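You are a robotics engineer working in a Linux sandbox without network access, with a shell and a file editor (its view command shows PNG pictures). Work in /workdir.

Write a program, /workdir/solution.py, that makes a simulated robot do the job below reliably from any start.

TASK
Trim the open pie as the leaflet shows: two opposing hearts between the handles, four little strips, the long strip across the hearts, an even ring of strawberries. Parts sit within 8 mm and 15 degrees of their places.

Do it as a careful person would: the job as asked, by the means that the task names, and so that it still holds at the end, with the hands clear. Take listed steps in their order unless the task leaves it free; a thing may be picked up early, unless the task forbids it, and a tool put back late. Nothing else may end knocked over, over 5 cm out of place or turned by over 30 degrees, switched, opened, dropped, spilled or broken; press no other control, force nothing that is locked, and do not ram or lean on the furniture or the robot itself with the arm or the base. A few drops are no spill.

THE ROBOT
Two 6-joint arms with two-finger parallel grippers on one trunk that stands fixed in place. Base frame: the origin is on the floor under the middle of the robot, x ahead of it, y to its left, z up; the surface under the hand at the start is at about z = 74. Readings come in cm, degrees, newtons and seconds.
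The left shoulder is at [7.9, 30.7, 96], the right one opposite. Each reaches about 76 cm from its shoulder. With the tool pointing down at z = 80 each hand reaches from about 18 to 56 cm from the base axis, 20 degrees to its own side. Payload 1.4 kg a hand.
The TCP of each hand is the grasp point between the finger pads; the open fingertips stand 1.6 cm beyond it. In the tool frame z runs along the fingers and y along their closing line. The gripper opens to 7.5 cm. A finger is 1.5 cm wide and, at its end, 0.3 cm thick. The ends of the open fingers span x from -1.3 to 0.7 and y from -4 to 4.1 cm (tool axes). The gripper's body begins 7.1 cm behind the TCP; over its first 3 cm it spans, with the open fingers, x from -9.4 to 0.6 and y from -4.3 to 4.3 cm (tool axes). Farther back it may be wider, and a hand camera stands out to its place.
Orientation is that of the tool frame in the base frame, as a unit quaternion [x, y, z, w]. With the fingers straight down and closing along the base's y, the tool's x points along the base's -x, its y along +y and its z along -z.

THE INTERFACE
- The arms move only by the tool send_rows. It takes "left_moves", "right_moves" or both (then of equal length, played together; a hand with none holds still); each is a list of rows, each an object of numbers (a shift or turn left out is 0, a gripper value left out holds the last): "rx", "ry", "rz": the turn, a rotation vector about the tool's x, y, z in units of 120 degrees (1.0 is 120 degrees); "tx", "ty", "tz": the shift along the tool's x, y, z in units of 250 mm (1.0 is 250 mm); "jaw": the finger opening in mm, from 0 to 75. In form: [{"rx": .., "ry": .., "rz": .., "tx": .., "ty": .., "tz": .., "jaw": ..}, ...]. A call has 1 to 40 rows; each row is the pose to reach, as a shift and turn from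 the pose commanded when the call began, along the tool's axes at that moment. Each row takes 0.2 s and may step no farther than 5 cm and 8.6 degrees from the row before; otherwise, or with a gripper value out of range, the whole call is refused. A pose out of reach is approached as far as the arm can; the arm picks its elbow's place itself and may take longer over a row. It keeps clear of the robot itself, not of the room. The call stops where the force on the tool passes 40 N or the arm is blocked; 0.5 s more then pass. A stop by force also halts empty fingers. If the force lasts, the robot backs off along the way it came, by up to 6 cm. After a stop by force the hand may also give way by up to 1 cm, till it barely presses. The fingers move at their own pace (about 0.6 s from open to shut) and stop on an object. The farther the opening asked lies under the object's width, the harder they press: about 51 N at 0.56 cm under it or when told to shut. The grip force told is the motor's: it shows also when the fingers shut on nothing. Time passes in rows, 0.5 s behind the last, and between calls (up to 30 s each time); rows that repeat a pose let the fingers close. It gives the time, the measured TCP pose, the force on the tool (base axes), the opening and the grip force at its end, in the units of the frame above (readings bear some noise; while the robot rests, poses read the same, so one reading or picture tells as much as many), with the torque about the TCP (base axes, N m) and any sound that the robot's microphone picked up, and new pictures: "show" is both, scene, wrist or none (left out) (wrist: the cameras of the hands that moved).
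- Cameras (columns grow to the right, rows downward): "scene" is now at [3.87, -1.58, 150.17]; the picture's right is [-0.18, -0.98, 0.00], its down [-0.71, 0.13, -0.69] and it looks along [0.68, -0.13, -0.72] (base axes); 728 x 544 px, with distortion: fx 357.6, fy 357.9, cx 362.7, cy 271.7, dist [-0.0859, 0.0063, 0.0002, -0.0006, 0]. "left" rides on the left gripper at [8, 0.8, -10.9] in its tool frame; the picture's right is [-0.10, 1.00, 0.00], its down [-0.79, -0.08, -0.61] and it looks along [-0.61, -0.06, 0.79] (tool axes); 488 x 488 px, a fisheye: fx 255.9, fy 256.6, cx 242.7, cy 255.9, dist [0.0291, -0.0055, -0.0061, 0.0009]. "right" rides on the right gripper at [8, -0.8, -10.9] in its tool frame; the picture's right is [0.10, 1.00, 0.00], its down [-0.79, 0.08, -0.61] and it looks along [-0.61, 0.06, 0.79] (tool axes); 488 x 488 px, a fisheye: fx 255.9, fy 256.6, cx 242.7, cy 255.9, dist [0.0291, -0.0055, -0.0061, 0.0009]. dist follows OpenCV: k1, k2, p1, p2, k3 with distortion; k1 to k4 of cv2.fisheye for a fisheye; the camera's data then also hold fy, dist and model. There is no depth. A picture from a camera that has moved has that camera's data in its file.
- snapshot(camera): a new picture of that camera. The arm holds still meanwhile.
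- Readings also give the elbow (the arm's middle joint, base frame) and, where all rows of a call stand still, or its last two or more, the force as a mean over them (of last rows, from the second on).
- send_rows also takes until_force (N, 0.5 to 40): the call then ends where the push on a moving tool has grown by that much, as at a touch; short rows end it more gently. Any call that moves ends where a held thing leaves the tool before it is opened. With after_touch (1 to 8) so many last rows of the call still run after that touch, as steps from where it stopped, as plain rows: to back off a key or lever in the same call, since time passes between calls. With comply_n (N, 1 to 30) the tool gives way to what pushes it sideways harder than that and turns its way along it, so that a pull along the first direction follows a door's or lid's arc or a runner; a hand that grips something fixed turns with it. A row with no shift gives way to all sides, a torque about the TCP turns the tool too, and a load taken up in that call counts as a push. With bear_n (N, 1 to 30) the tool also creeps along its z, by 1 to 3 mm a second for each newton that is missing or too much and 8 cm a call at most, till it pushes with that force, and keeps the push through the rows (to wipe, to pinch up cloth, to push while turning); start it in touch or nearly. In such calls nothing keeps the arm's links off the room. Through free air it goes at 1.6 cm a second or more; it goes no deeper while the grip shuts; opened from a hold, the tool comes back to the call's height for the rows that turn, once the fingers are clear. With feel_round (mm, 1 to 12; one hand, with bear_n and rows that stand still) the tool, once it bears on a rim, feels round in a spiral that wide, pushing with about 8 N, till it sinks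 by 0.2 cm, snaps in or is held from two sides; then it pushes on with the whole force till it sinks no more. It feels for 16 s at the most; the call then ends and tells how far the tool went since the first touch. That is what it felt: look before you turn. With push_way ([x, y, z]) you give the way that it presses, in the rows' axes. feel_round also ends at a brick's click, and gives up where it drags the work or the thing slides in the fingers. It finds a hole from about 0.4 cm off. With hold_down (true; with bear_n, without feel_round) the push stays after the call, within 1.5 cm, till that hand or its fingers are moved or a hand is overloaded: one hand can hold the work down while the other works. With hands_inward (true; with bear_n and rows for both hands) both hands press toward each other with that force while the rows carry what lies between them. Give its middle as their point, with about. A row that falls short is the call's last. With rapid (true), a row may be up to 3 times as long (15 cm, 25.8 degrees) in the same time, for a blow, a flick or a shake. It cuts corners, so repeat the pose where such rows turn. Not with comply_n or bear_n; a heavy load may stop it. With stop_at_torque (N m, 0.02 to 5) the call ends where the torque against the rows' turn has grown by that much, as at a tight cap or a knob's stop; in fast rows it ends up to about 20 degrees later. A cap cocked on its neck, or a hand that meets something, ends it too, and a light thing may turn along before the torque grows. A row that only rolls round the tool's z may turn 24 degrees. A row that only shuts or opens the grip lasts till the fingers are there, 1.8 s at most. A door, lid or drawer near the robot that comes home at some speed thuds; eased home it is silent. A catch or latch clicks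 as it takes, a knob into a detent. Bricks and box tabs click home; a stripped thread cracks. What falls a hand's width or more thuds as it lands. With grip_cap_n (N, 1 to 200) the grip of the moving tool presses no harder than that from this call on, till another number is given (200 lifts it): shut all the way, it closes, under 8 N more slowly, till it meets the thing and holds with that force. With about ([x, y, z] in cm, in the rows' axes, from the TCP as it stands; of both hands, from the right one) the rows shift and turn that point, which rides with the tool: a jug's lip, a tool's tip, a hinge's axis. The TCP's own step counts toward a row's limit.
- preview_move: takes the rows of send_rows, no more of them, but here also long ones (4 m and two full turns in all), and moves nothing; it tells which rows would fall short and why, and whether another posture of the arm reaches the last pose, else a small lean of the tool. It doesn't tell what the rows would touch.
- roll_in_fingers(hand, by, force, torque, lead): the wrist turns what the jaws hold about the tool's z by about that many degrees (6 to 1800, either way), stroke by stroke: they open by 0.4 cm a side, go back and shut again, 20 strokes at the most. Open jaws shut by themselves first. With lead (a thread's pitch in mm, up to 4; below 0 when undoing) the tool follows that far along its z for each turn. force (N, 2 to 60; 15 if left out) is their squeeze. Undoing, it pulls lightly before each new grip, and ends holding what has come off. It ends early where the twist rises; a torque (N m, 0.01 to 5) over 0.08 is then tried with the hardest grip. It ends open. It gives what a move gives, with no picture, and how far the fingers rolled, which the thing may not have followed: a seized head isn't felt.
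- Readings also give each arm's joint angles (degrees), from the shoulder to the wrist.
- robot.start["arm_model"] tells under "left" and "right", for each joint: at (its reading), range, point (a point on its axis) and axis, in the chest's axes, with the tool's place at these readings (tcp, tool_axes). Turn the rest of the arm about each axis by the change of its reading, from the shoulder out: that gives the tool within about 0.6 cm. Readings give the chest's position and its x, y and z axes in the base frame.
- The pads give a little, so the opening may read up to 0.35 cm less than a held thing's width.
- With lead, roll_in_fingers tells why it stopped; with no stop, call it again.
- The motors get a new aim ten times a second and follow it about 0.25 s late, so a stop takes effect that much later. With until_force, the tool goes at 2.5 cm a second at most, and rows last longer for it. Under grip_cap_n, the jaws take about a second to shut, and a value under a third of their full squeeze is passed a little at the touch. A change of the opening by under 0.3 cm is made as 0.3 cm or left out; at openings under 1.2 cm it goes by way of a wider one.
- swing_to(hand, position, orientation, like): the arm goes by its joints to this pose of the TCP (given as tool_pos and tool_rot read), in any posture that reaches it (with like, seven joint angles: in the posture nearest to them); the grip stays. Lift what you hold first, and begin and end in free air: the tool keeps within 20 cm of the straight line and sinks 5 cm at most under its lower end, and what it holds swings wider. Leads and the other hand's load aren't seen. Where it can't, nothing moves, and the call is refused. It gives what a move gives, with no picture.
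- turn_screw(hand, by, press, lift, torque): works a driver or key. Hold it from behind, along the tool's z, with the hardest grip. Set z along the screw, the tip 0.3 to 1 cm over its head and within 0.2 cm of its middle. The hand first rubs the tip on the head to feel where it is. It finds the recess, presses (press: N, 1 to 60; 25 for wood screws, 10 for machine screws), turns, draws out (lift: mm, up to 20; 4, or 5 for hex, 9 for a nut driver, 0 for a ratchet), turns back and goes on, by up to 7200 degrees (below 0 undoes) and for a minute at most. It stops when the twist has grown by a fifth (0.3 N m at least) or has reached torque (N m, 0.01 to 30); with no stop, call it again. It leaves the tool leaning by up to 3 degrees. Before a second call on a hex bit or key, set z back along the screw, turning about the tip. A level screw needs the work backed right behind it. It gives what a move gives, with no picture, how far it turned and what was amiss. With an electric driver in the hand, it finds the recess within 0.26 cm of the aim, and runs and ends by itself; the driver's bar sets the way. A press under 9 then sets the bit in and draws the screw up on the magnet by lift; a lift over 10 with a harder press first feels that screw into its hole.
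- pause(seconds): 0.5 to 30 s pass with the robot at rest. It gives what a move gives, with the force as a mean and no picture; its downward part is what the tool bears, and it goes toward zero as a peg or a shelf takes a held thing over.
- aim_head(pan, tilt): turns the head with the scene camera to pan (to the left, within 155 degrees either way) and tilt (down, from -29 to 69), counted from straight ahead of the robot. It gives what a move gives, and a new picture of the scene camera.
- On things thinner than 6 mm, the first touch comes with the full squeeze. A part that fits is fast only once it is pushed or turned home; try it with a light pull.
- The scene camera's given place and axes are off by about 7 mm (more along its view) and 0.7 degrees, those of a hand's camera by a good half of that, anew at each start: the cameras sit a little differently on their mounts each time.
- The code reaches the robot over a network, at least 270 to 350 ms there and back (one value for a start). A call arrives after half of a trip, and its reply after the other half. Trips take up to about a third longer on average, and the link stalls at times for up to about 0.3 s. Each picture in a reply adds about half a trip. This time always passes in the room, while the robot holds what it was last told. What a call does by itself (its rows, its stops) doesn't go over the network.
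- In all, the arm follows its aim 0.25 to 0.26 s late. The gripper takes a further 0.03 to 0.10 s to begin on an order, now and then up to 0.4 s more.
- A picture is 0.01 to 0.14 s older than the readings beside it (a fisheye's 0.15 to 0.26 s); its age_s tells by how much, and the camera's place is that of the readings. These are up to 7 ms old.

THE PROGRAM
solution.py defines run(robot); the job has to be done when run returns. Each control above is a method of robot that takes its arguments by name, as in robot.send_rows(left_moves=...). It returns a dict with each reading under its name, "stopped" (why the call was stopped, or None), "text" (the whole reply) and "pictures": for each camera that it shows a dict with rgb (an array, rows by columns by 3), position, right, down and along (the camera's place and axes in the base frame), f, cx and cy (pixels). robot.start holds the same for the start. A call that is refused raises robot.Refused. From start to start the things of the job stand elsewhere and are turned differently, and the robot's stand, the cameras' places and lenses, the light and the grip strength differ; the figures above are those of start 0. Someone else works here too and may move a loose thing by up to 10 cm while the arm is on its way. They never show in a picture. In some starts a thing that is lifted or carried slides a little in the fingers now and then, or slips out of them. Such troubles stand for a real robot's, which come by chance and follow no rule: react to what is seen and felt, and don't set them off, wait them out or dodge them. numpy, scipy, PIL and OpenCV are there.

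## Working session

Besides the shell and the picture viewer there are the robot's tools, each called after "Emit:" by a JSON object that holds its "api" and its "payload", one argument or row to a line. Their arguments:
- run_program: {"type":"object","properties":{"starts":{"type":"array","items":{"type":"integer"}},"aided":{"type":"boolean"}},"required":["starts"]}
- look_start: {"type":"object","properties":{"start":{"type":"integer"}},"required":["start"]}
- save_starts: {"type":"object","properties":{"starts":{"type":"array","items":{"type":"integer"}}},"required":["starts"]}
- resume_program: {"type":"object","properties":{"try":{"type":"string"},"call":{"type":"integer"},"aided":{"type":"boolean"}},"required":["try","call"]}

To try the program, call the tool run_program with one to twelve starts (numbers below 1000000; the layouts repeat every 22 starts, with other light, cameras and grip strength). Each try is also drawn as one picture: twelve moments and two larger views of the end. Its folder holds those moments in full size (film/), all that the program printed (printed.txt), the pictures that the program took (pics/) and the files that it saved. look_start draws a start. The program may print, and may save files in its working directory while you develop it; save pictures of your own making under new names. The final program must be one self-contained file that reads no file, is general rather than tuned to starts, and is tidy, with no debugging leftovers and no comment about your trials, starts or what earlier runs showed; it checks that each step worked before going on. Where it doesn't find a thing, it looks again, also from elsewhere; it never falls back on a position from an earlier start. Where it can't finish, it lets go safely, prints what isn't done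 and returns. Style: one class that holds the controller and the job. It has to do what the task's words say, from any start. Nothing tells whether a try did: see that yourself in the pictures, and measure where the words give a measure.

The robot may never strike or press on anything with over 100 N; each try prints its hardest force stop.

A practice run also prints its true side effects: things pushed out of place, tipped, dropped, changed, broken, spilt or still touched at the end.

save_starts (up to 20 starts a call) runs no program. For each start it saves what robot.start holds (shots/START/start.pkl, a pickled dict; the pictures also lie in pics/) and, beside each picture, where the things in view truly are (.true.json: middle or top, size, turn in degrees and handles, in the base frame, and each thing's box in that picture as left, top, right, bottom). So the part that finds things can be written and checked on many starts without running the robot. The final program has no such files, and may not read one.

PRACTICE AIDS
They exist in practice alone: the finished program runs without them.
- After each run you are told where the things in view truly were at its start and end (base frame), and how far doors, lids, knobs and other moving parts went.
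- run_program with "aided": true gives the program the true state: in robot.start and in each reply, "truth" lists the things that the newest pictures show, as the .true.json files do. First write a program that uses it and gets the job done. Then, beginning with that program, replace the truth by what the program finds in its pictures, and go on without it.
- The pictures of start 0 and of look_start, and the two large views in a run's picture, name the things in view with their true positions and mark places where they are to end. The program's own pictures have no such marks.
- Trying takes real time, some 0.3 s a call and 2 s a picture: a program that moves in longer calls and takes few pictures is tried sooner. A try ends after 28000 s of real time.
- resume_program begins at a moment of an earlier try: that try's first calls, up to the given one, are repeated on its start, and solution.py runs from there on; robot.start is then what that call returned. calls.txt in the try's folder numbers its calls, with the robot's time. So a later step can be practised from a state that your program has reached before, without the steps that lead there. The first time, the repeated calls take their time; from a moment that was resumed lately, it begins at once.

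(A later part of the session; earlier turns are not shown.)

```bash
cd /workdir && cat src/p1_head.py
```

```text
"""Trim the pie: two hearts, four little strips, the long strip, then a ring of strawberries.

A pie that is out of easy reach is slid nearer by its handles, and slid back when it is trimmed.
The arms' readings are some degrees off, so one Kalman filter holds the errors of both arms and
of all cameras together with the poses of the things. It is fed with the things' outlines in every
picture. Lengths are in cm, angles in degrees, poses are 4 x 4 matrices in the base frame.
"""
import contextlib

import cv2
import numpy as np
from scipy import ndimage
from scipy.spatial.transform import Rotation

X, Y, Z = 0, 1, 2
HANDS = ("left", "right")
SIDE = {"left": 1, "right": -1}

# Heights in the room.
TABLE, BOARD, FILLING, CRUST, HANDLE, CLUTTER = 74.0, 74.8, 78.3, 79.3, 78.05, 90.0
PASTRY_THICKNESS, BOARD_SIZE = 0.8, np.array([24.0, 18.0])
LYING_TILT, RIGHTING_LEAN = 106.0, 20.0

# The arm. Joints: swivel, shoulder, elbow, wrist pitch, wrist yaw, roll.
ARM_BASE, SHOULDER, UPPER_ARM, FOREARM, WRIST = (6.0, 30.0, 96.02), 2.02, 26.39, 25.2, 7.42
WRIST_TO_TCP, ELBOW_KINK, STRAIGHTEST = np.array([4.39, 0.0, 16.6]), 13.72, 7.0
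JOINT_LOW = np.array([-140.0, -85.0, 6.0, -71.0, -85.0, -115.0])
JOINT_HIGH = np.array([140.0, 115.0, 155.0, 99.0, 85.0, 115.0])
JOINT_COMFORT = np.array([10.0, 10.0, 45.0, 12.0, 20.0, 15.0])
FRICTION_LAG, BACKLASH = np.array([0.27, 0.8, 0.4, 0.27, 0.35, 0.32]), 0.18
STIFFNESS = np.array([1.35, 1.35, 1.35, 0.25, 0.17, 0.12])  # N m per degree
PLATFORM_EDGE, PLATFORM_ROOM = np.array([11.0, 82.0]), 8.0  # the robot's own front edge (x, z)
PARKED = np.array([62.0, 0.0, 88.0, 90.0, 0.0, 0.0])
STRETCHED = 24.0  # with the elbow straighter than this, friction can read as a force that stops the arm
ELBOW_BEND = np.array([0.0, -22.0, 30.0, -8.0, 0.0, 0.0])  # takes the hand up and back
ROW_KEYS, ROW_UNITS = ("tx", "ty", "tz", "rx", "ry", "rz"), np.array([25.0] * 3 + [120.0] * 3)
HEAD_AIMS = ((-10.0, 55.0), (-35.0, 50.0), (15.0, 55.0))
SLIDE_FORCE, HOVER, HOOK_GAP, RELAY_COST = 10.5, 5.0, 1.0, 3.0
# Where the shut fingers touch a handle to pull (-1) and to push (1) the pie: nearer to their tips, and deeper.
HOOK_TOUCH = {-1: np.array([[0.7, 0.0, -0.2], [0.7, 0.0, -0.7]]), 1: np.array([[-1.2, 0.0, 0.8], [-1.4, 0.0, 0.6]])}
FAR = 69.5  # from this far out a standing berry is drawn nearer before it is taken
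GAP, WIDER = 0.68, 0.61  # how much wider than a thing the fingers open, and more where there is room
JAW_STEP, NARROW = 0.3, 1.152  # the fingers' shortest move, and the opening under which they move by way of a wider one

# An arm's part of the filter's state, and how far each entry may be off at first.
OFFSET, LOCAL, STAND, MOUNT, SLACK = slice(0, 6), slice(6, 12), slice(12, 18), slice(18, 24), 24
LOCAL_SPREAD = np.array([0.1, 0.12, 0.12, 0.2, 0.25, 0.15])
ARM_SPREAD = np.r_[[2.2] * 6, LOCAL_SPREAD, 1, 1, 1, 0.7, 1, 0.3, [0.35] * 3, [0.45] * 3, 0.08]
HEAD_SPREAD = np.array([0.7, 0.7, 1.2, 0.7, 0.7, 0.7])
SEATED, SLID = (0.15, 0.06, 0.12, 1.0, 2.0, 1.5), (0.6, 0.1, 0.6, 4.0, 15.0, 4.0)  # a part in the fingers
RIDING = (0.06, 0.06, 0.03, 0.3, 0.3, 1.0)  # a part on the pie when that has moved

# The map of the table.
CELL, MAP_CORNER, MAP_SHAPE = 0.25, np.array([0.0, -105.0]), (440, 720)
MARGINS, LEAST_MARGINS = (0.25, 0.75, 1.5), (0.25, 0.75, 1.0)


def shift(by):
    by = np.asarray(by, float)
    pose = np.tile(np.eye(4), by.shape[:-1] + (1, 1))
    pose[..., :3, 3] = by
    return pose


def turn(axis, angle):
    angle = np.radians(angle)
    pose = np.tile(np.eye(4), np.shape(angle) + (1, 1))
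    a, b = (axis + 1) % 3, (axis + 2) % 3
    pose[..., a, a] = pose[..., b, b] = np.cos(angle)
    pose[..., b, a], pose[..., a, b] = np.sin(angle), -np.sin(angle)
    return pose


def rigid(six):
    """The pose for a shift and a rotation vector."""
    six = np.asarray(six, float)
    pose = shift(six[..., :3])
    pose[..., :3, :3] = Rotation.from_rotvec(six[..., 3:], degrees=True).as_matrix()
    return pose


def unrigid(pose):
    vector = Rotation.from_matrix(pose[..., :3, :3]).as_rotvec(degrees=True)
    return np.concatenate([pose[..., :3, 3], vector], -1)


def inverse(pose):
    return np.linalg.inv(pose)


def apply(pose, points):
    return points @ np.swapaxes(pose[..., :3, :3], -1, -2) + pose[..., None, :3, 3]


def length(vectors):
    return np.linalg.norm(vectors, axis=-1)


def unit(vectors):
    return vectors / (length(vectors)[..., None] + 1e-12)


def bearing(vectors):
    return np.degrees(np.arctan2(vectors[..., Y], vectors[..., X]))


def combinations(*values):
    return [grid.ravel() for grid in np.meshgrid(*values, indexing="ij")]


def disc(radius):
    return cv2.getStructuringElement(cv2.MORPH_ELLIPSE, (2 * int(round(radius)) + 1,) * 2)


def fill_hull(image, pixels, value, rim=0):
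    hull = cv2.convexHull(np.clip(np.round(pixels), -9999, 9999).astype(np.int32))
    cv2.fillConvexPoly(image, hull, value)
    if rim:
        cv2.polylines(image, [hull], True, value, 2 * rim)


def cells(points):
    """The map's (row, column) for points of the room."""
    index = np.round((np.asarray(points)[..., :2] - MAP_CORNER) / CELL).astype(int)
    return np.clip(index[..., 0], 0, MAP_SHAPE[0] - 1), np.clip(index[..., 1], 0, MAP_SHAPE[1] - 1)


def draw(image, points, value):
    fill_hull(image, (points[:, 1::-1] - MAP_CORNER[::-1]) / CELL, value)


def hand_turn(heading, tilt, roll=0.0):
    """Fingers down, then tipped forward along a heading, then rolled."""
    return turn(Z, heading) @ turn(Y, 180.0 - np.asarray(tilt)) @ turn(Z, roll)


def arm_base(hand):
    return np.array(ARM_BASE) * [1, SIDE[hand], 1]


def forward(q):
    """The tool's pose relative to the arm's base."""
    pose = turn(Z, q[..., 0]) @ shift([SHOULDER, 0, 0])
    for joint, link in ((1, UPPER_ARM), (2, FOREARM), (3, WRIST)):
        pose = pose @ turn(Y, q[..., joint]) @ shift([0, 0, link])
    return pose @ turn(X, q[..., 4]) @ turn(Z, q[..., 5]) @ shift(WRIST_TO_TCP)


def backward(pose):
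    """The joints for a pose relative to the arm's base; beyond its reach the arm is at its straightest."""
    wrist = pose[..., :3, 3] - pose[..., :3, :3] @ WRIST_TO_TCP
    swivel = bearing(wrist)
    rest = turn(Z, -swivel) @ pose
    pitch = np.arctan2(rest[..., 0, 2], rest[..., 2, 2]) % (2 * np.pi)
    yaw = -np.arcsin(np.clip(rest[..., 1, 2], -1, 1))
    roll = np.arctan2(rest[..., 1, 0], rest[..., 1, 1])
    out = length(wrist[..., :2]) - SHOULDER - WRIST * np.sin(pitch)
    up = wrist[..., Z] - WRIST * np.cos(pitch)
    cosine = (out ** 2 + up ** 2 - UPPER_ARM ** 2 - FOREARM ** 2) / (2 * UPPER_ARM * FOREARM)
    elbow = np.maximum(np.arccos(np.clip(cosine, -1, 1)), np.radians(STRAIGHTEST))
    lift = np.arctan2(out, up) - np.arctan2(FOREARM * np.sin(elbow), UPPER_ARM + FOREARM * np.cos(elbow))
    return np.degrees(np.stack([np.radians(swivel), lift, elbow, pitch - lift - elbow, yaw, roll], -1))


def prism(outline, low, high):
    return np.vstack([np.c_[outline, np.full(len(outline), z)] for z in (low, high)])


def slab(long, wide):
    return prism(np.array([[1, 1], [-1, 1], [-1, -1], [1, -1]]) * [long / 2, wide / 2], -0.4, 0.4)


def circle(radius, count=24):
    angle = np.arange(count) * 2 * np.pi / count
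    return np.c_[radius * np.cos(angle), radius * np.sin(angle)]


def revolved(profile, count=24):
    return np.vstack([np.c_[circle(radius, count), np.full(count, z)] for z, radius in profile])


def heart_shape():
    angle = np.radians(np.linspace(-47, 90, 10))
    lobe = np.c_[1.2 + 1.3 * np.cos(angle), 0.8 + 1.3 * np.sin(angle)]
    return prism(np.vstack([lobe, lobe * [-1, 1], [[0, -2.1]]]), -0.4, 0.4)


def loft(sections, gap):
    """Points on the sides of a body given by its sections (z, x from, x to, y from, y to)."""
    sections, points = np.array(sections, float), []
    for z in np.linspace(sections[0, 0], sections[-1, 0], int(np.ptp(sections[:, 0]) / gap) + 2):
        x0, x1, y0, y1 = (np.interp(z, sections[:, 0], sections[:, k]) for k in range(1, 5))
        xs, ys = (np.linspace(a, b, int((b - a) / gap) + 2) for a, b in ((x0, x1), (y0, y1)))
        points += [(x, y, z) for x in xs for y in ys if x in (x0, x1) or y in (y0, y1)]
    return np.array(points)


# Shapes about their middles (the pie: about its foot, handles along x).
SHAPES = {
    "heart": heart_shape(),
    "little strip": slab(3.6, 1.4),
    "long strip": slab(11.6, 1.1),
    "berry": revolved([(-1.7, 1.03), (-1.3, 1.28), (-0.6, 1.36), (0.65, 1.07), (1.3, 0.68), (1.7, 0.28)]),
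    "pie": revolved([(0.0, 11.0), (4.2, 13.15), (4.9, 13.0), (5.3, 12.3)], 36),
}
HALF_HANDLE = np.array([[12.5, 3.55], [14.9, 2.95], [15.5, 2.6], [15.8, 1.9]])
HANDLE_SHAPE = prism(np.vstack([HALF_HANDLE, HALF_HANDLE * [1, -1]]), HANDLE - TABLE - 0.45, HANDLE - TABLE)
HANDLE_SHAPES = (HANDLE_SHAPE, HANDLE_SHAPE * [-1, 1, 1])
CRUST_RINGS = np.array([np.c_[circle(radius + crimp * np.sin(np.arange(96) * np.pi / 2), 96), np.full(96, z)]
                        for radius, crimp, z in ((11.04, 0.135, 4.2), (11.03, 0.07, 4.7), (11.63, 0.0, 5.3))])

# The hand in the tool frame; a finger's y counts outward from its pad.
FINGER_END = loft([(-1.4, -3.4, 0.7, 0, 1.08), (1.6, -0.4, 0.7, 0, 0.3)], 0.7)
FINGER_ROOT = loft([(-5.6, -10.5, 0.7, 0, 2.7), (-3.8, -6.0, 0.7, 0, 2.1), (-1.4, -3.4, 0.7, 0, 1.3)], 1.8)
PALM = loft([(-9.5, -10.5, 0.7, -4.6, 4.6), (-5.6, -10.5, 0.7, -4.6, 4.6)], 2.4)
MOTOR = loft([(-15.0, -7.5, -1.4, -3.1, 3.1), (-9.5, -7.5, -1.4, -3.1, 3.1)], 4.0)
CAMERA_BOX = np.array([(x, y, z) for y in (-1.2, 0.0, 1.2)
                       for x, z in ((9.2, -10.3), (10.7, -12.2), (7.3, -11.8), (8.8, -13.7))])
HAND_CORNERS = np.array([[10.0, 0.0, -12.0], [-10.5, 4.6, -7.5], [-10.5, -4.6, -7.5]])

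# The leaflet: what goes where on the pie (along the handles, across them, turn), in its order.
DESIGN = (
    [("heart", -2.9, 0.0, 0.0), ("heart", 2.9, 0.0, 180.0)]
    + [("little strip", 2.75 * u, 4.87 * v, -29.0 * u * v) for u in (-1, 1) for v in (-1, 1)]
    + [("long strip", 0.0, 0.0, 0.0)]
    + [("berry", u, v, 0.0) for u, v in circle(9.0, 10)]
)
AIMED_MISS, LAST_LEEWAY = (0.5, 8.5), 1.5  # in cm and degrees; with the leeway still within what is asked
RING = [index for index, (kind, *_) in enumerate(DESIGN) if kind == "berry"]
SYMMETRY = {"heart": 360.0, "little strip": 180.0, "long strip": 180.0, "berry": 15.0, "pie": 180.0}

# Where pastry can be pinched: x, y, the hand's heading, the width between the pads, and a cost.
PINCHES = {
    "heart": [(-0.64 * side, 0.2, 43.0 * side + about, 4.3, 0.0) for side in (1, -1) for about in (0, 180)]
    + [(0.0, 0.8, heading, 5.0, 0.5) for heading in (90, 270)],
    "little strip": [(0.0, 0.0, 0.0, 1.4, 0.7), (0.0, 0.0, 90.0, 3.6, 0.0)],
    "long strip": [(0.0, 0.0, 0.0, 1.1, 0.0)],
}
# Where a berry can be pinched: height on its axis, how far along the fingers, the width, and a cost.
BERRY_PINCHES = ((-0.6, 1.0, 2.79, 0.0), (-0.2, 1.15, 2.78, 0.6), (0.2, 1.4, 2.76, 1.5))


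class Record:
    def __init__(self, **fields):
        self.__dict__.update(fields)


class Trouble(Exception):
    """A step could not be done."""


def fingers(shape, jaw):
    return [(shape + [0, jaw / 2, 0]) * [1, side, 1] for side in (1, -1)]


def hand_points(jaw):
    """Points on the fingers' ends, and on the rest of the hand."""
    return np.vstack(fingers(FINGER_END, jaw)), np.vstack([*fingers(FINGER_ROOT, jaw), PALM, MOTOR, CAMERA_BOX])


def clearance(points, heights):
    return np.min(points[..., Z] - heights[cells(points)], -1)


def raised(pose, by):
    return shift([0.0, 0.0, by]) @ pose


def backed(tool, by):
    """A tool pose drawn back: straight up, but along the fingers too where one of them is above the other."""
    slant = 8.0 * np.maximum(abs(tool[..., Z, Y, None]) - 0.1, 0.0)
    return shift(by * unit([0.0, 0.0, 1.0] - slant * tool[..., :3, Z])) @ tool


def alike(kind, poses):
    """All the poses in which a thing is as good as in the given ones, along a new axis."""
    lying = kind == "berry" and poses[..., Z, Z].max() < 0.8
    return poses[..., None, :, :] @ turn(Z, np.arange(0, 360, 360 if lying else SYMMETRY[kind]))


def resting_pose(kind, spot, floor, yaw, lean=0.0):
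    """The pose of a thing that touches the floor under a spot, leaning over toward its yaw."""
    height = -apply(turn(Y, lean), SHAPES[kind])[:, Z].min()
    return shift([spot[X], spot[Y], floor + height]) @ turn(Z, yaw) @ turn(Y, lean)


def holds_for(kind, lying):
    """The ways to hold a thing: the tool's pose in the thing's frame, the open and shut jaw, and a cost."""
    ways = []
    for tilt in np.arange(-38, 72, 4):
        for x, y, heading, width, cost in PINCHES.get(kind, ()):
            tool = shift([x, y, 0.0]) @ hand_turn(heading, tilt) @ shift([-0.2, 0.0, -1.3])
            ways.append((raised(tool, -0.11 - apply(tool, FINGER_END * [1, 0, 1])[:, Z].min()), width, cost))
        for height, depth, width, cost in BERRY_PINCHES[:(2 if lying else 3) * (kind == "berry")]:
            rolls = (0, -22, 22) if tilt > 52 else (0,)
            turns = [(turn(Y, -LYING_TILT * lying) @ hand_turn(heading, tilt, roll), abs(roll) / 20)
                     for roll in rolls for heading in (0, 180)[:1 + lying]]
            ways += [(shift([0.0, 0.0, height]) @ pose @ shift([-0.15, 0.0, -depth]), width, cost + more)
                     for pose, more in turns]
    return [Record(tool=tool, width=width, jaw=width + GAP, cost=cost) for tool, width, cost in ways]


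def rough_holds(lying):
    """Holds on a berry from any side, also with the hand rolled over to reach far. It may turn in these."""
    level, holds = turn(Y, LYING_TILT * lying), []
    shape, belly = apply(level, SHAPES["berry"]), apply(level, np.array([[0.0, 0.0, -0.3]]))[0]
    slants = [(tilt + abs(roll) / 3, roll) for roll in np.r_[-45:-15:5, 20:50:5] for tilt in (42, 44, 46, 48)]
    for heading in np.arange(0, 360 if lying else 1, 15):
        for tilt, roll in slants + [(tilt, 0) for tilt in range(-20, 60, 12)]:
            tool = shift(belly) @ hand_turn(heading, tilt, roll) @ shift([-0.15, 0.0, -1.25])
            across = apply(inverse(tool), shape)[:, Y]
            tool, width = tool @ shift([0.0, (across.min() + across.max()) / 2, 0.0]), np.ptp(across)
            jaw = width + GAP + 0.3 * (roll == 0)
            lift = max(shape[:, Z].min() + 0.03 - apply(tool, hand_points(jaw)[0])[:, Z].min(), 0.0)
            upward = tool[Z, :3] * [1, 0, 1]
            holds.append(Record(tool=inverse(level) @ tool @ shift(lift * upward / (upward @ upward)),
                                width=width + 0.07, jaw=jaw, cost=3.0 * lift + (roll / 25) ** 2 + 2 * (width - 2.7)))
    return holds


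def project(lens, points):
    """Pixels for points in the camera's frame."""
    k = lens["dist"]
    if lens["model"] == "fisheye":
        radius = length(points[:, :2]) + 1e-9
        angle = np.minimum(np.arctan2(radius, points[:, Z]), 1.6)
        flat = points[:, :2] * (angle * np.polyval([*k[3::-1], 1], angle ** 2) / radius)[:, None]
    else:
        x, y = np.clip(points[:, :2] / np.maximum(points[:, 2:], 1e-3), -1.6, 1.6).T
        square = x * x + y * y
        gain = np.polyval([k[4], k[1], k[0], 1], square)
        flat = np.c_[x * gain + 2 * k[2] * x * y + k[3] * (square + 2 * x * x),
                     y * gain + 2 * k[3] * x * y + k[2] * (square + 2 * y * y)]
    return flat * [lens["f"], lens["fy"]] + [lens["cx"], lens["cy"]]


def rays(lens, pixels):
    """Unit rays in the camera's frame for pixels."""
    k = np.asarray(lens["dist"], float)
    flat = (np.asarray(pixels, float) - [lens["cx"], lens["cy"]]) / [lens["f"], lens["fy"]]
    if lens["model"] != "fisheye":
        return unit(np.c_[cv2.undistortPoints(flat[:, None], np.eye(3), k)[:, 0], np.ones(len(flat))])
    angle = radius = length(flat)
    for _ in range(5):
        angle = radius / np.polyval([*k[3::-1], 1], np.minimum(angle, 1.6) ** 2)
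    return np.c_[unit(flat) * np.sin(angle)[:, None], np.cos(angle)]


def sample(image, pixels, outside=0.0):
    pixels = pixels.astype(np.float32).reshape(len(pixels), -1, 2)
    return cv2.remap(image, pixels[..., 0], pixels[..., 1], cv2.INTER_LINEAR, borderValue=outside)


def outline(shape, eye, count):
    """Points along a convex shape's outline as seen from eye, and the outward normals there."""
    sight = shape - eye
    along = unit(sight.mean(0))
    across = unit(np.cross(along, [0.31, 0.83, 0.47]))
    flat = np.c_[sight @ across, sight @ np.cross(along, across)] / np.maximum(sight @ along, 1e-3)[:, None]
    ring = cv2.convexHull(flat.astype(np.float32), returnPoints=False).ravel()
    ring = np.r_[ring, ring[0]]
    run = np.r_[0, np.cumsum(length(np.diff(flat[ring], axis=0)))]
    at = (np.arange(count) + 0.5) * run[-1] / count
    points = np.stack([np.interp(at, run, shape[ring, k]) for k in range(3)], -1)
    edge = np.searchsorted(run, at)
    normals = unit(np.cross(shape[ring[edge]] - shape[ring[edge - 1]], points - eye))
    return points, normals * np.sign(np.sum(normals * (points - shape.mean(0)), 1))[:, None]


def filling_outline(eye):
    """Where the filling ends in a picture: at the crust's foot, or behind its shoulder or its crest."""
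    normals = unit(np.cross(np.cross(CRUST_RINGS, [0, 0, 1.0]), CRUST_RINGS - eye))
    normals *= np.sign(np.sum(normals[..., :2] * CRUST_RINGS[..., :2], -1))[..., None]
    at = np.digitize(-normals[1, :, Z], [0.0, 0.7]), np.arange(CRUST_RINGS.shape[1])
    return CRUST_RINGS[at], normals[at]


def handles_outline(eye):
    """The handles' outlines as far as they show beside the crust."""
    points, normals = np.concatenate([outline(handle, eye, 48) for handle in HANDLE_SHAPES], 1)
    at_crust = points + (eye - points) * ((5.0 - points[:, Z]) / (eye[Z] - points[:, Z]))[:, None]
    shown = (length(points[:, :2]) > 14.2) & (length(at_crust[:, :2]) > 13.4)
    return points[shown], normals[shown]


def opened(mask, radius):
    """The part of a mask on the map in which a disc of this radius can move."""
    return cv2.morphologyEx(mask.astype(np.uint8), cv2.MORPH_OPEN, disc(radius / CELL)) > 0


def patches_of(mask, radius):
    """The sizeable patches of an opened mask, the largest first."""
    labels, _ = ndimage.label(opened(mask, radius))
    areas = np.bincount(labels.ravel())[1:] * CELL ** 2
    return [labels == 1 + k for k in np.argsort(-areas) if areas[k] > 70.0]


def find_board(field):
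    """The corners of the board whose rim shows best in a field that is laid over the map."""
    slopes = np.array(np.gradient(cv2.GaussianBlur(field, (0, 0), 1.0)))
    slopes /= np.maximum(np.hypot(*slopes), 0.25)

    def match(yaw):
        board, corners = np.zeros((131, 131), np.float32), cv2.boxPoints(((65, 65), tuple(BOARD_SIZE / CELL), yaw))
        fill_hull(board, corners, 1)
        score = sum(cv2.filter2D(slope, -1, rim) for slope, rim in zip(slopes, np.gradient(board)))
        return score.max(), corners - 65 + np.unravel_index(np.argmax(score), score.shape)[::-1]

    return max(map(match, np.arange(0.0, 180.0, 3.0)), key=lambda found: found[0])[1]


def find_edges(fields, pixels, normals, reach):
    """How far along each normal a field steps down, and whether one does. The first field that does counts."""
    steps = np.arange(-np.ceil(reach) - 3, np.ceil(reach) + 3.1, 0.5)
    lines, steps = pixels[:, None] + steps[:, None] * normals[:, None], steps[1:-1]
    offsets, found = np.zeros(len(pixels)), np.zeros(len(pixels), bool)
    for field in fields:
        drop = -8 * ndimage.gaussian_filter1d(sample(field, lines), 2.0, axis=1, order=1, mode="nearest")
        before, here, after = drop[:, :-2], drop[:, 1:-1], drop[:, 2:]
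        peak = (here >= before) & (here > after) & (here > 0.35) & (abs(steps) <= reach)
        best = np.argmax(peak * np.minimum(here, 1.0) * np.exp(-(steps / reach) ** 2), 1)
        at = np.arange(len(best)), best
        fine = 0.25 * (before[at] - after[at]) / np.minimum(before[at] - 2 * here[at] + after[at], -1e-6)
        offsets, found = np.where(found, offsets, steps[best] + np.clip(fine, -0.3, 0.3)), found | peak[at]
    return offsets, found
```

```bash
cd /workdir && cat src/p2_see.py
```

```text
class PieTrimmer:
    def __init__(self, robot):
        self.robot, self.reading = robot, robot.start
        self.state, self.spread = np.zeros(0), np.zeros((0, 0))
        self.head = self.allot(HEAD_SPREAD)
        self.arms = {hand: self.new_arm(hand) for hand in HANDS}
        self.pie = self.new_thing("pie")
        self.parts = [self.new_thing(kind) for kind, *_ in DESIGN]
        self.tint, self.looks, self.home = {}, 0, None
        self.ground = np.full(MAP_SHAPE, TABLE, np.float32)
        self.table, self.clutter = np.ones(MAP_SHAPE, bool), np.zeros(MAP_SHAPE, bool)
        self.reserved = np.zeros(MAP_SHAPE, bool)

    # ---- What is known: the filter's state ----

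    def allot(self, spread):
        slots = np.arange(len(spread)) + len(self.state)
        self.state = np.r_[self.state, np.zeros(len(spread))]
        self.spread = np.pad(self.spread, (0, len(spread)))
        self.spread[slots, slots] = np.square(spread)
        return slots

    def new_arm(self, hand):
        q = self.joints(hand)
        mount = inverse(shift(arm_base(hand)) @ forward(q)) @ self.told_pose(self.reading["pictures"][hand])
        arm = Record(slots=self.allot(ARM_SPREAD), mount=mount, last_look=q, lean=0.0, command=q, in_step=False,
                     lag=FRICTION_LAG.copy(), sag=np.zeros(6), parked=False, held=None)
        self.state[arm.slots[SLACK]] = BACKLASH
        return arm

    def new_thing(self, kind):
        return Record(kind=kind, slots=self.allot(np.zeros(6)), origin=None, hand=None, seen=-1, lost=True,
                      sought=False, place=None, setbacks=0, doubts=0, unlikely=0.0)

    def joints(self, hand):
        angles, side = self.reading[hand + "_joint angles"], SIDE[hand]
        return np.array([-side * angles[0], angles[1], angles[3] - ELBOW_KINK, angles[4] + ELBOW_KINK,
                         -side * (angles[5] - 90), -side * angles[6]])

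    def jaw(self, hand):
        return self.reading[hand + "_gripper_width"]

    def arm_errors(self, hand, state):
        """Where the arm's base truly is, and by how much its joints truly differ from their readings."""
        arm = self.arms[hand]
        errors = state[..., arm.slots]
        offset = errors[..., OFFSET] + errors[..., LOCAL]
        offset[..., 0] -= errors[..., SLACK] * arm.lean
        return shift(arm_base(hand)) @ rigid(errors[..., STAND]), offset

    def tool_pose(self, hand, q=None, state=None):
        base, offset = self.arm_errors(hand, self.state if state is None else state)
        return base @ forward((self.joints(hand) if q is None else q) + offset)

    def joints_for(self, hand, pose):
        base, offset = self.arm_errors(hand, self.state)
        return backward(inverse(base) @ pose) - offset

    @staticmethod
    def told_pose(picture):
        pose = shift(picture["position"])
        left, _, right = np.linalg.svd(np.transpose([picture[axis] for axis in ("right", "down", "along")]))
        pose[:3, :3] = left @ right
        return pose

    def camera_pose(self, view, state=None):
        state = self.state if state is None else state
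        if view.camera == "scene":
            return self.told_pose(view.lens) @ rigid(state[..., self.head])
        arm = self.arms[view.camera]
        return self.tool_pose(view.camera, state=state) @ arm.mount @ rigid(state[..., arm.slots[MOUNT]])

    def local_pose(self, thing, state=None):
        """A thing's pose in the room, or in the hand that holds it."""
        if thing.kind == "fingers":
            return thing.origin
        error = rigid((self.state if state is None else state)[..., thing.slots])
        pose = error @ thing.origin
        pose[..., :3, 3] = error[..., :3, 3] + thing.origin[:3, 3]
        return pose

    def pose(self, thing, state=None):
        pose = self.local_pose(thing, state)
        return self.tool_pose(thing.hand, state=state) @ pose if thing.hand else pose

    def position(self, thing):
        return self.pose(thing)[:3, 3]

    def corners(self, thing):
        return apply(self.pose(thing), SHAPES[thing.kind])

    def suppose(self, thing, pose, spread, hand=None):
        """Forget where the thing was, and take it to be about here."""
        thing.origin, thing.hand = pose, hand
        self.state[thing.slots] = self.spread[thing.slots] = self.spread[:, thing.slots] = 0
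        self.spread[thing.slots, thing.slots] = np.square(spread)

    def suppose_resting(self, thing, spot, yaw, lying=False, spread=(1.5, 30.0)):
        floor, doubt = self.floor_under(thing, spot)
        pose = resting_pose(thing.kind, spot, floor, yaw, LYING_TILT * lying)
        rock = 0.02 if thing is self.pie else 0.3 + 10 * doubt
        spin = 0.0 if thing.kind == "berry" and not lying else spread[1]
        self.suppose(thing, pose, [spread[0], spread[0], doubt, rock, rock, spin])

    def floor_under(self, thing, spot):
        """The height of what a thing at this spot rests on, and how sure that is."""
        if thing is self.pie:
            return TABLE, 0.02
        if self.on_pie(spot):
            under = [other for other in self.resting() if other is not thing and other.kind == "heart"
                     and thing.kind == "long strip" and length(self.position(other)[:2] - spot[:2]) < 5]
            return FILLING + PASTRY_THICKNESS * bool(under), 0.08
        around = self.ground[cells(spot[:2] + circle(1.5, 8))]
        if np.ptp(around) == 0:
            return float(around[0]), 0.04
        return (TABLE + BOARD) / 2, 0.4

    def on_pie(self, spot):
        return self.pie.origin is not None and length(spot[:2] - self.position(self.pie)[:2]) < 12.0

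    def resting(self):
        return [part for part in self.parts if part.origin is not None and not part.hand]

    def is_lying(self, thing):
        return thing.kind == "berry" and self.pose(thing)[Z, Z] < 0.8

    def yaw(self, thing, pose=None):
        pose = self.pose(thing) if pose is None else pose
        return bearing(pose[:3, Z] if thing.kind == "berry" and pose[Z, Z] < 0.8 else pose[:3, X])

    # ---- Seeing ----

    def make_view(self, camera, picture):
        """Turn a picture into colour fields, and mark what the hand itself hides."""
        view = Record(camera=camera, lens=picture)
        image = cv2.GaussianBlur(np.asarray(picture["rgb"], np.float32), (0, 0), 0.8)
        view.hidden = np.ones(image.shape[:2], np.uint8)
        view.hidden[4:-4, 4:-4] = 0
        if camera != "scene":
            rows, columns = np.indices(view.hidden.shape)
            view.hidden[np.hypot(columns - picture["cx"], rows - picture["cy"]) > 1.08 * picture["f"]] = 1
        if camera not in self.tint:
            pixels = self.pixels(view, np.c_[(*combinations(np.arange(28, 76), np.arange(-70, 40)),
                                              np.full(48 * 110, TABLE))])
            colours = sample(image, pixels)[:, 0]
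            grey = colours[(colours.min(1) > 50) & (np.ptp(colours, axis=1) < 0.22 * colours.max(1))]
            self.tint[camera] = np.median(grey / grey.mean(1, keepdims=True), 0) if len(grey) else np.ones(3)
        view.image = image / self.tint[camera].astype(np.float32)
        red, green, blue = np.moveaxis(view.image, -1, 0)
        redness = (red - green) / (red + green + 8)
        cream = np.clip(((green - blue) / (green + blue + 30) - 0.2 * np.maximum(redness, 0)) / 0.085, 0, 1)
        depth = np.maximum((red - blue) / (red + blue + 8), 0.45)
        ripe = 1.15 * np.log(np.maximum(red - green, 17) + 10) + 2.35 * depth - 4.85
        view.fields = {
            "red": np.clip(redness / 0.45, 0, 1),
            "ripe": cv2.morphologyEx(ripe, cv2.MORPH_CLOSE, disc(2)),  # tells a berry from the filling
            "filling": np.clip((redness - 0.12) / 0.4, 0, 1),
            "cream": cream,
            "pale": np.clip((0.38 - redness) / 0.3, 0, 1),
            "blue": np.clip((blue - red) / (blue + red + 20) / 0.065, 0, 1),
            "dark": -np.log(red + 12) / 0.7,
        }
        return view

    def pixels(self, view, points):
        return project(view.lens, apply(inverse(self.camera_pose(view)), points))

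    def hide_hand(self, view):
        jaw, tool = self.jaw(view.camera), self.tool_pose(view.camera)
        for solid in (*fingers(FINGER_END, jaw), *fingers(FINGER_ROOT, jaw), PALM, MOTOR):
            fill_hull(view.hidden, self.pixels(view, apply(tool, solid)), 1, rim=3)

    def silhouettes(self, view, things, rim):
        mask = np.zeros_like(view.hidden)
        into_camera = inverse(self.camera_pose(view))
        for thing in things:
            points = apply(into_camera @ self.pose(thing), SHAPES[thing.kind])
            if unit(points.mean(0))[Z] > 0.1:
                fill_hull(mask, project(view.lens, points), 1, rim)
        return mask

    def crust_mask(self, view):
        mask, pie = self.silhouettes(view, [self.pie], 1), self.pose(self.pie)
        filling = filling_outline((inverse(pie) @ self.camera_pose(view))[:3, 3])[0] * [0.97, 0.97, 1]
        fill_hull(mask, self.pixels(view, apply(pie, filling)), 0)
        return mask

    def edges_of(self, view, thing, eye):
        """The outlines of a thing that can be followed: points, normals, colour fields and model error."""
        if thing.kind == "pie":
            return [(*filling_outline(eye), ["filling"], 0.08), (*handles_outline(eye), ["blue"], 0.06)]
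        if thing.kind == "fingers":
            pairs = [outline(finger, eye, 70) for finger in fingers(FINGER_END, self.jaw(view.camera))]
            return [(points[points[:, Z] > -0.5], normals[points[:, Z] > -0.5], ["dark"], 0.03)
                    for points, normals in pairs]
        points, normals = outline(self.arms[thing.hand].held.shape if thing.hand else SHAPES[thing.kind], eye, 40)
        real = (thing.kind != "heart") | (abs(points[:, X]) > 0.9) | (points[:, Y] < 0)
        if thing.kind == "berry":
            return [(points, normals, *((["ripe"], 0.12) if self.is_on_pie(thing) else (["red", "ripe"], 0.035)))]
        return [(points[real], normals[real], ["pale", "cream"], 0.035)]

    def fit(self, view, thing):
        """Pull a thing's outline onto the edges in a view. Gives the filter's update and how well it fits."""
        camera_slots = self.head if view.camera == "scene" else self.arms[view.camera].slots
        slots = thing.slots if thing.hand and thing.kind != "fingers" else np.r_[camera_slots, thing.slots]
        prior = self.spread[np.ix_(slots, slots)]
        nudges = np.zeros((len(slots) + 1, len(self.state)))
        nudges[np.arange(len(slots)) + 1, slots] = 1e-3
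        others = [other for other in self.parts if other is not thing and not other.lost]
        covered = self.silhouettes(view, others, 2) | view.hidden
        if thing.kind in PINCHES and not self.pie.lost:
            covered |= self.crust_mask(view)
        behind_pie = covered | self.silhouettes(view, [self.pie] * (thing is not self.pie and not self.pie.lost), 2)
        change, reach, focal = np.zeros(len(slots)), None, view.lens["f"]
        result = Record(shown=0.0, misfit=1.0, surprise=0.0, gain=None)
        for rounds_left in range(12, 0, -1):
            states = self.state + nudges
            states[:, slots] += change
            poses = self.pose(thing, states)
            relative = inverse(self.camera_pose(view, states)) @ poses
            if unit(relative[0, :3, 3])[Z] < 0.2:
                return result
            found, total, shown = [], 0, 0
            for points, normals, fields, error in self.edges_of(view, thing, inverse(relative[0])[:3, 3]):
                if not len(points):
                    continue
                seen_at = apply(relative, points)
                normals = normals @ relative[0, :3, :3].T
                pixels = project(view.lens, seen_at[0])
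                across = unit(project(view.lens, seen_at[0] + 0.01 * normals) - pixels)
                scale = focal / length(seen_at[0])
                slope = 1e3 * np.einsum("nkj,kj->kn", seen_at[1:] - seen_at[0], normals) * scale[:, None]
                if reach is None:
                    reach = np.clip(2 + 2.5 * np.sqrt(np.sum(slope @ prior * slope, 1).mean()), 4, 70)
                offset, good = find_edges([view.fields[name] for name in fields], pixels, across, reach)
                low = apply(poses[0], points)[:, Z] < FILLING - 0.5
                free = [np.where(low, sample(behind_pie, at, 1)[:, 0], sample(covered, at, 1)[:, 0]) == 0
                        for at in (pixels, pixels + offset[:, None] * across)]
                total, shown = total + len(points), shown + free[0].sum()
                miss = np.sum(rays(view.lens, pixels + offset[:, None] * across) * normals, 1) * focal
                found.append(np.c_[miss, np.hypot(0.3, error * scale), slope][good & free[0] & free[1]])
            found = np.vstack(found)
            result.shown = shown / total
            if len(found) < 8:
                return Record(shown=result.shown, misfit=1.0, surprise=0.0, gain=None)
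            miss, noise, slope = found[:, 0], found[:, 1], found[:, 2:]
            weight = 1 / (1 + (miss / np.maximum(reach / 2, 2 * noise)) ** 2) ** 2 / noise ** 2
            weight *= min(1.0, (30 if thing is self.pie else 12) / shown)
            weights = np.diag(weight) - np.outer(weight, weight) / (weight.sum() + 4.0)
            information = slope.T @ weights @ slope
            solver = np.linalg.inv(np.eye(len(slots)) + information @ prior)
            gain = solver @ slope.T @ weights @ (miss + slope @ change)
            step, change = slope @ (prior @ gain - change), prior @ gain
            if reach <= 3 and (abs(step).max() < 0.3 or rounds_left == 1):
                break
            reach = max(3.0, min(0.65 * reach, 3.0 * 1.6 ** (rounds_left - 3)))
        miss = miss - step
        miss -= np.clip(np.median(miss), -1, 1)
        result.misfit = (np.minimum((miss / (3 * noise)) ** 2, 1).sum() + shown - len(miss)) / shown
        result.surprise, result.slots = gain @ prior @ gain, slots
        result.gain, result.shrink = gain, solver @ information
        return result

    def accept(self, thing, fit):
        link = self.spread[:, fit.slots]
        self.state += link @ fit.gain
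        self.spread -= link @ fit.shrink @ link.T
        self.spread = (self.spread + self.spread.T) / 2
        thing.seen, thing.lost, thing.sought, thing.doubts = self.looks, False, False, 0

    def try_guess(self, view, thing, guess):
        self.suppose_resting(thing, *guess, spread=(2.0, 12.0) if thing is self.pie else (0.6, 25.0))
        return self.fit(view, thing)

    def best_guess(self, view, thing, spot, stances=None):
        """The resting pose (spot, yaw, lying) near a spot in which a thing fits a view best, and its misfit."""
        if thing.kind == "berry":
            in_ring = self.on_pie(spot) and any(length(self.goals(index)[0, :2, 3] - spot[:2]) < 0.9 for index in RING)
            guesses = [(spot, yaw, lying) for lying in stances or (False, True)[:2 - in_ring]
                       for yaw in range(0, 360, 45 if lying else 360)]
        else:
            count = {"heart": 10, "little strip": 5, "long strip": 12, "pie": 12}[thing.kind]
            guesses = [(spot, yaw, False) for yaw in np.arange(count) * SYMMETRY[thing.kind] / count]
        before, scores = (self.state.copy(), self.spread.copy(), thing.origin), []
        for guess in guesses:
            fit = self.try_guess(view, thing, guess)
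            scores.append(fit.misfit + 0.04 * guess[2] + (fit.shown < 0.45))
        self.state, self.spread, thing.origin = before
        return Record(guess=guesses[np.argmin(scores)], misfit=min(scores))

    def adopt(self, view, thing, guess):
        before = None if thing.origin is None else self.pose(thing)
        thing.unlikely *= before is not None and self.is_lying(thing) == guess[2]
        fit = self.try_guess(view, thing, guess)
        if fit.gain is not None:
            self.accept(thing, fit)
        if thing is self.pie and before is not None:
            self.take_along(before)

    def take_along(self, before):
        """The pie has moved from this pose, and with it all that lies on it: the parts now share its error."""
        after = min(alike("pie", self.pose(self.pie)), key=lambda pose: -pose[:3, X] @ before[:3, X])
        self.pie.origin = self.pie.origin @ inverse(self.pose(self.pie)) @ after
        for part in self.resting():
            if length(self.position(part)[:2] - before[:2, 3]) < 12.0:
                self.suppose(part, after @ inverse(before) @ self.pose(part), RIDING)
                lever, link = np.radians(self.position(part) - after[:3, 3]), np.eye(6)
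                link[:3, 3:] = np.cross(np.eye(3), lever).T
                self.spread[part.slots] += link @ self.spread[self.pie.slots]
                self.spread[:, part.slots] += self.spread[:, self.pie.slots] @ link.T

    def follow(self, view, thing):
        """Check a thing at the place where it is believed to be. A part on the pie is given one more chance."""
        fit = self.fit(view, thing)
        good = fit.shown > 0.3 and fit.misfit < 0.45 and fit.surprise < 25
        eye = self.camera_pose(view)[:3, 3]
        distance = length(self.position(thing) - eye)
        near = distance < 36 and (eye[Z] - FILLING > 0.42 * distance or not self.is_on_pie(thing))
        settled = thing is not self.pie and self.is_on_pie(thing) and not thing.lost
        clear = near or view.camera == "scene" and not (settled and thing.kind == "berry")
        gone = clear and fit.shown > 0.6 and (fit.misfit > 0.6 or fit.surprise > 25)
        thing.doubts += gone
        if near and thing.kind == "berry" and self.is_on_pie(thing) and fit.shown > 0.6:
            guess = self.other_stance(view, thing)
            if guess:
                return self.adopt(view, thing, guess)
        vague = not good or thing.kind == "berry" and fit.misfit > 0.12
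        if near and thing is not self.pie and fit.shown > 0.6 and (thing.doubts > 1 if settled else vague):
            best = self.best_guess(view, thing, self.position(thing))
            if best.misfit < (0.6 * fit.misfit if good else 0.3) and not self.is_taken(thing, best.guess[0]):
                return self.adopt(view, thing, best.guess)
        if good:
            self.accept(thing, fit)
        elif gone and thing.doubts > settled:
            thing.lost = True

    def other_stance(self, view, berry):
        """A berry shows poorly against the filling, so it takes several views to tell that it has fallen over,
        or that it stands after all. Once they do, this gives its pose."""
        lying, spot = self.is_lying(berry), self.position(berry)
        same, other = (self.best_guess(view, berry, spot, [stance]) for stance in (lying, not lying))
        berry.unlikely = max(berry.unlikely + np.log((same.misfit + 0.02) / (other.misfit + 0.02)) - 0.1, 0.0)
        return other.guess if berry.unlikely > 2.0 and other.misfit < 0.35 else None

    def follow_held(self, view, hand):
        """See how the thing sits in the fingers; it may have slid."""
        held = self.arms[hand].held
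        for spread, misfit in ((SEATED, 0.25), (SLID, 0.3)):
            self.suppose(held.thing, held.seat, spread, hand)
            fit = self.fit(view, held.thing)
            if fit.misfit < misfit and fit.surprise < 12:
                self.accept(held.thing, fit)
                held.seat = self.local_pose(held.thing) if spread is SLID else held.seat
                return
        self.suppose(held.thing, held.seat, SEATED, hand)

    def is_taken(self, thing, spot):
        return any(other is not thing and other.kind == thing.kind and not other.lost
                   and length(self.position(other)[:2] - spot[:2]) < 1.5 for other in self.resting())

    def candidates(self, view, kind):
        """Spots where a patch of the kind's colour and size shows that no known thing accounts for."""
        known = [thing for thing in self.parts if not thing.lost and kind != "pie"]
        mask = view.fields["red" if kind in ("berry", "pie") else "cream"] > 0.55
        if kind == "berry" and not self.pie.lost:
            filling = mask & (self.silhouettes(view, [self.pie], 2) > 0)
            fallen = any(part.lost and part.origin is not None and part.kind == kind for part in self.parts)
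            level = np.median(view.fields["ripe"][filling]) + 0.6 if fallen and filling.any() else np.inf
            mask &= ~filling | (view.fields["ripe"] > level)
        mask &= (view.hidden == 0) & (self.silhouettes(view, known, 2) == 0)
        mask = cv2.morphologyEx(mask.astype(np.uint8), cv2.MORPH_OPEN, disc(1))
        mask = cv2.morphologyEx(mask, cv2.MORPH_CLOSE, disc(1))
        count, labels, stats, middles = cv2.connectedComponentsWithStats(mask)
        least, most = {"heart": (7, 26), "little strip": (2, 9), "long strip": (6, 22),
                       "berry": (2.5, 24), "pie": (100, 480)}[kind]
        camera, spots = self.camera_pose(view), []
        for label in np.flatnonzero(stats[1:, cv2.CC_STAT_AREA] > 15) + 1:
            pixels = middles[label][None]
            if kind == "berry":
                depth = ndimage.gaussian_filter(ndimage.distance_transform_edt(labels == label), 1.0)
                tops = (depth == ndimage.maximum_filter(depth, 5)) & (depth > 0.7 * depth.max())
                pixels = np.argwhere(tops)[:4, ::-1]
            for ray in rays(view.lens, pixels) @ camera[:3, :3].T:
                if ray[Z] > -0.2:
                    continue
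                upper, lower = (camera[:3, 3] + ray * (height - camera[Z, 3]) / ray[Z]
                                for height in (FILLING + 0.4, BOARD + (0.9 if kind == "berry" else 0.4)))
                spot = upper if kind == "pie" or self.on_pie(upper) else lower
                area = stats[label, cv2.CC_STAT_AREA] * (length(spot - camera[:3, 3]) / view.lens["f"]) ** 2
                by_table = self.table[cells(spot[:2] + circle(8.0))].any()
                in_clutter = self.clutter[cells(spot[:2] + circle(1.5))].all()
                if least < area < most and by_table and not in_clutter and min(self.reaches(spot)) < 81:
                    spots.append(spot)
        return spots

    def discover(self, view, kind):
        """Give the lost things of a kind the unexplained patches that fit best."""
        lost = [thing for thing in (self.pie, *self.parts) if thing.kind == kind and thing.lost and not thing.hand]
        finds = [self.best_guess(view, lost[0], spot) for spot in (self.candidates(view, kind) if lost else [])]
        for find in sorted(finds, key=lambda find: find.misfit):
            spot = find.guess[0]
            lost.sort(key=lambda thing: 15 if thing.origin is None else length(self.position(thing) - spot))
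            if lost and find.misfit < 0.35 and not self.is_taken(lost[0], spot):
                self.adopt(view, lost.pop(0), find.guess)

    def study(self, view):
        """Bring everything that is known up to date with a view."""
        self.looks += 1
        if view.camera != "scene":
            arm, q = self.arms[view.camera], self.joints(view.camera)
            kept, slots = 0.93 * np.exp(-length(q - arm.last_look) / 50), arm.slots[LOCAL]
            arm.last_look = q
            self.state[slots] *= kept
            self.spread[slots] *= kept
            self.spread[:, slots] *= kept
            self.spread[slots, slots] += (1 - kept ** 2) * LOCAL_SPREAD ** 2
            if not arm.held:
                tips = Record(kind="fingers", slots=np.zeros(0, int), origin=np.eye(4), hand=view.camera)
                fit = self.fit(view, tips)
                if fit.misfit < 0.4:
                    self.accept(tips, fit)
            self.hide_hand(view)
            if arm.held:
                self.follow_held(view, view.camera)
        # The crust's crimps repeat, and the handles that settle the pie's turn show best from the head.
        if self.pie.origin is not None and not (self.pie.lost and view.camera == "scene"):
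            self.follow(view, self.pie)
        if view.camera == "scene" or self.pie.sought:
            self.discover(view, "pie")
        middle = self.camera_pose(view)[:3, 3]
        for thing in sorted(self.resting(), key=lambda part: length(self.position(part) - middle)):
            self.follow(view, thing)
        for kind in ("long strip", "heart", "little strip", "berry"):
            self.discover(view, kind)

    def map_table(self, view):
        """Map the table's top, the two boards on it, and whatever else stands there."""
        rows, columns = np.indices(MAP_SHAPE).reshape(2, -1)
        points = np.c_[np.c_[rows, columns] * CELL + MAP_CORNER, np.full(len(rows), BOARD)]
        pixels = self.pixels(view, points).reshape(MAP_SHAPE + (2,))
        image = np.log(cv2.GaussianBlur(view.image, (0, 0), 1.2) + 10)
        rough = np.hypot(cv2.Sobel(image, -1, 1, 0), cv2.Sobel(image, -1, 0, 1)).max(2) / 8
        plain = (rough < 0.022) & (np.ptp(image, axis=2) < 0.17) & (view.hidden == 0)
        plain, colours = sample(plain.astype(np.uint8), pixels), sample(image, pixels)
        bare = patches_of(plain, 1.5)
        colours, (rows, columns) = colours - colours[bare[0]].mean(0), np.nonzero(bare[0])
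        accounted = np.any([patch for patch in bare if np.median(colours[patch, 1]) > -0.45
                            and rows.mean() <= np.nonzero(patch)[0].mean()
                            and columns.min() - 10 / CELL < np.nonzero(patch)[1].mean() < columns.max() + 10 / CELL],
                           0).astype(np.uint8)
        table, filling = np.zeros_like(accounted), patches_of(sample(view.fields["red"], pixels) > 0.6, 3.0)[0]
        fill_hull(table, np.argwhere(accounted)[:, ::-1], 1)
        fill_hull(accounted, np.argwhere(filling)[:, ::-1], 1, rim=int(6 / CELL))
        self.table, self.ground[:] = table > 0, TABLE
        for field in (image.min(2) / 0.2, view.fields["red"] / 0.4):
            corners = find_board(sample(field, pixels))
            fill_hull(self.ground, corners, BOARD)
            fill_hull(accounted, corners, 1, rim=int(3 / CELL))
        like_table = (colours[..., 1] > -0.3) & (colours[..., 1] < 0.15) & (np.ptp(colours, axis=2) < 0.09)
        gaps = opened((plain > 0) & like_table, 1.0)
        self.clutter = opened(self.table & ~gaps & (accounted == 0), 5.5)

    def unclutter(self, parts):
        """Where a part stands, nothing else does: what is mapped right around it is its own image, or shadow."""
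        clutter = self.clutter.astype(np.uint8)
        for part in parts:
            if not part.lost:
                draw(clutter, self.position(part)[:2] + circle(4.0), 0)
        self.clutter = opened(clutter, 5.5)
```

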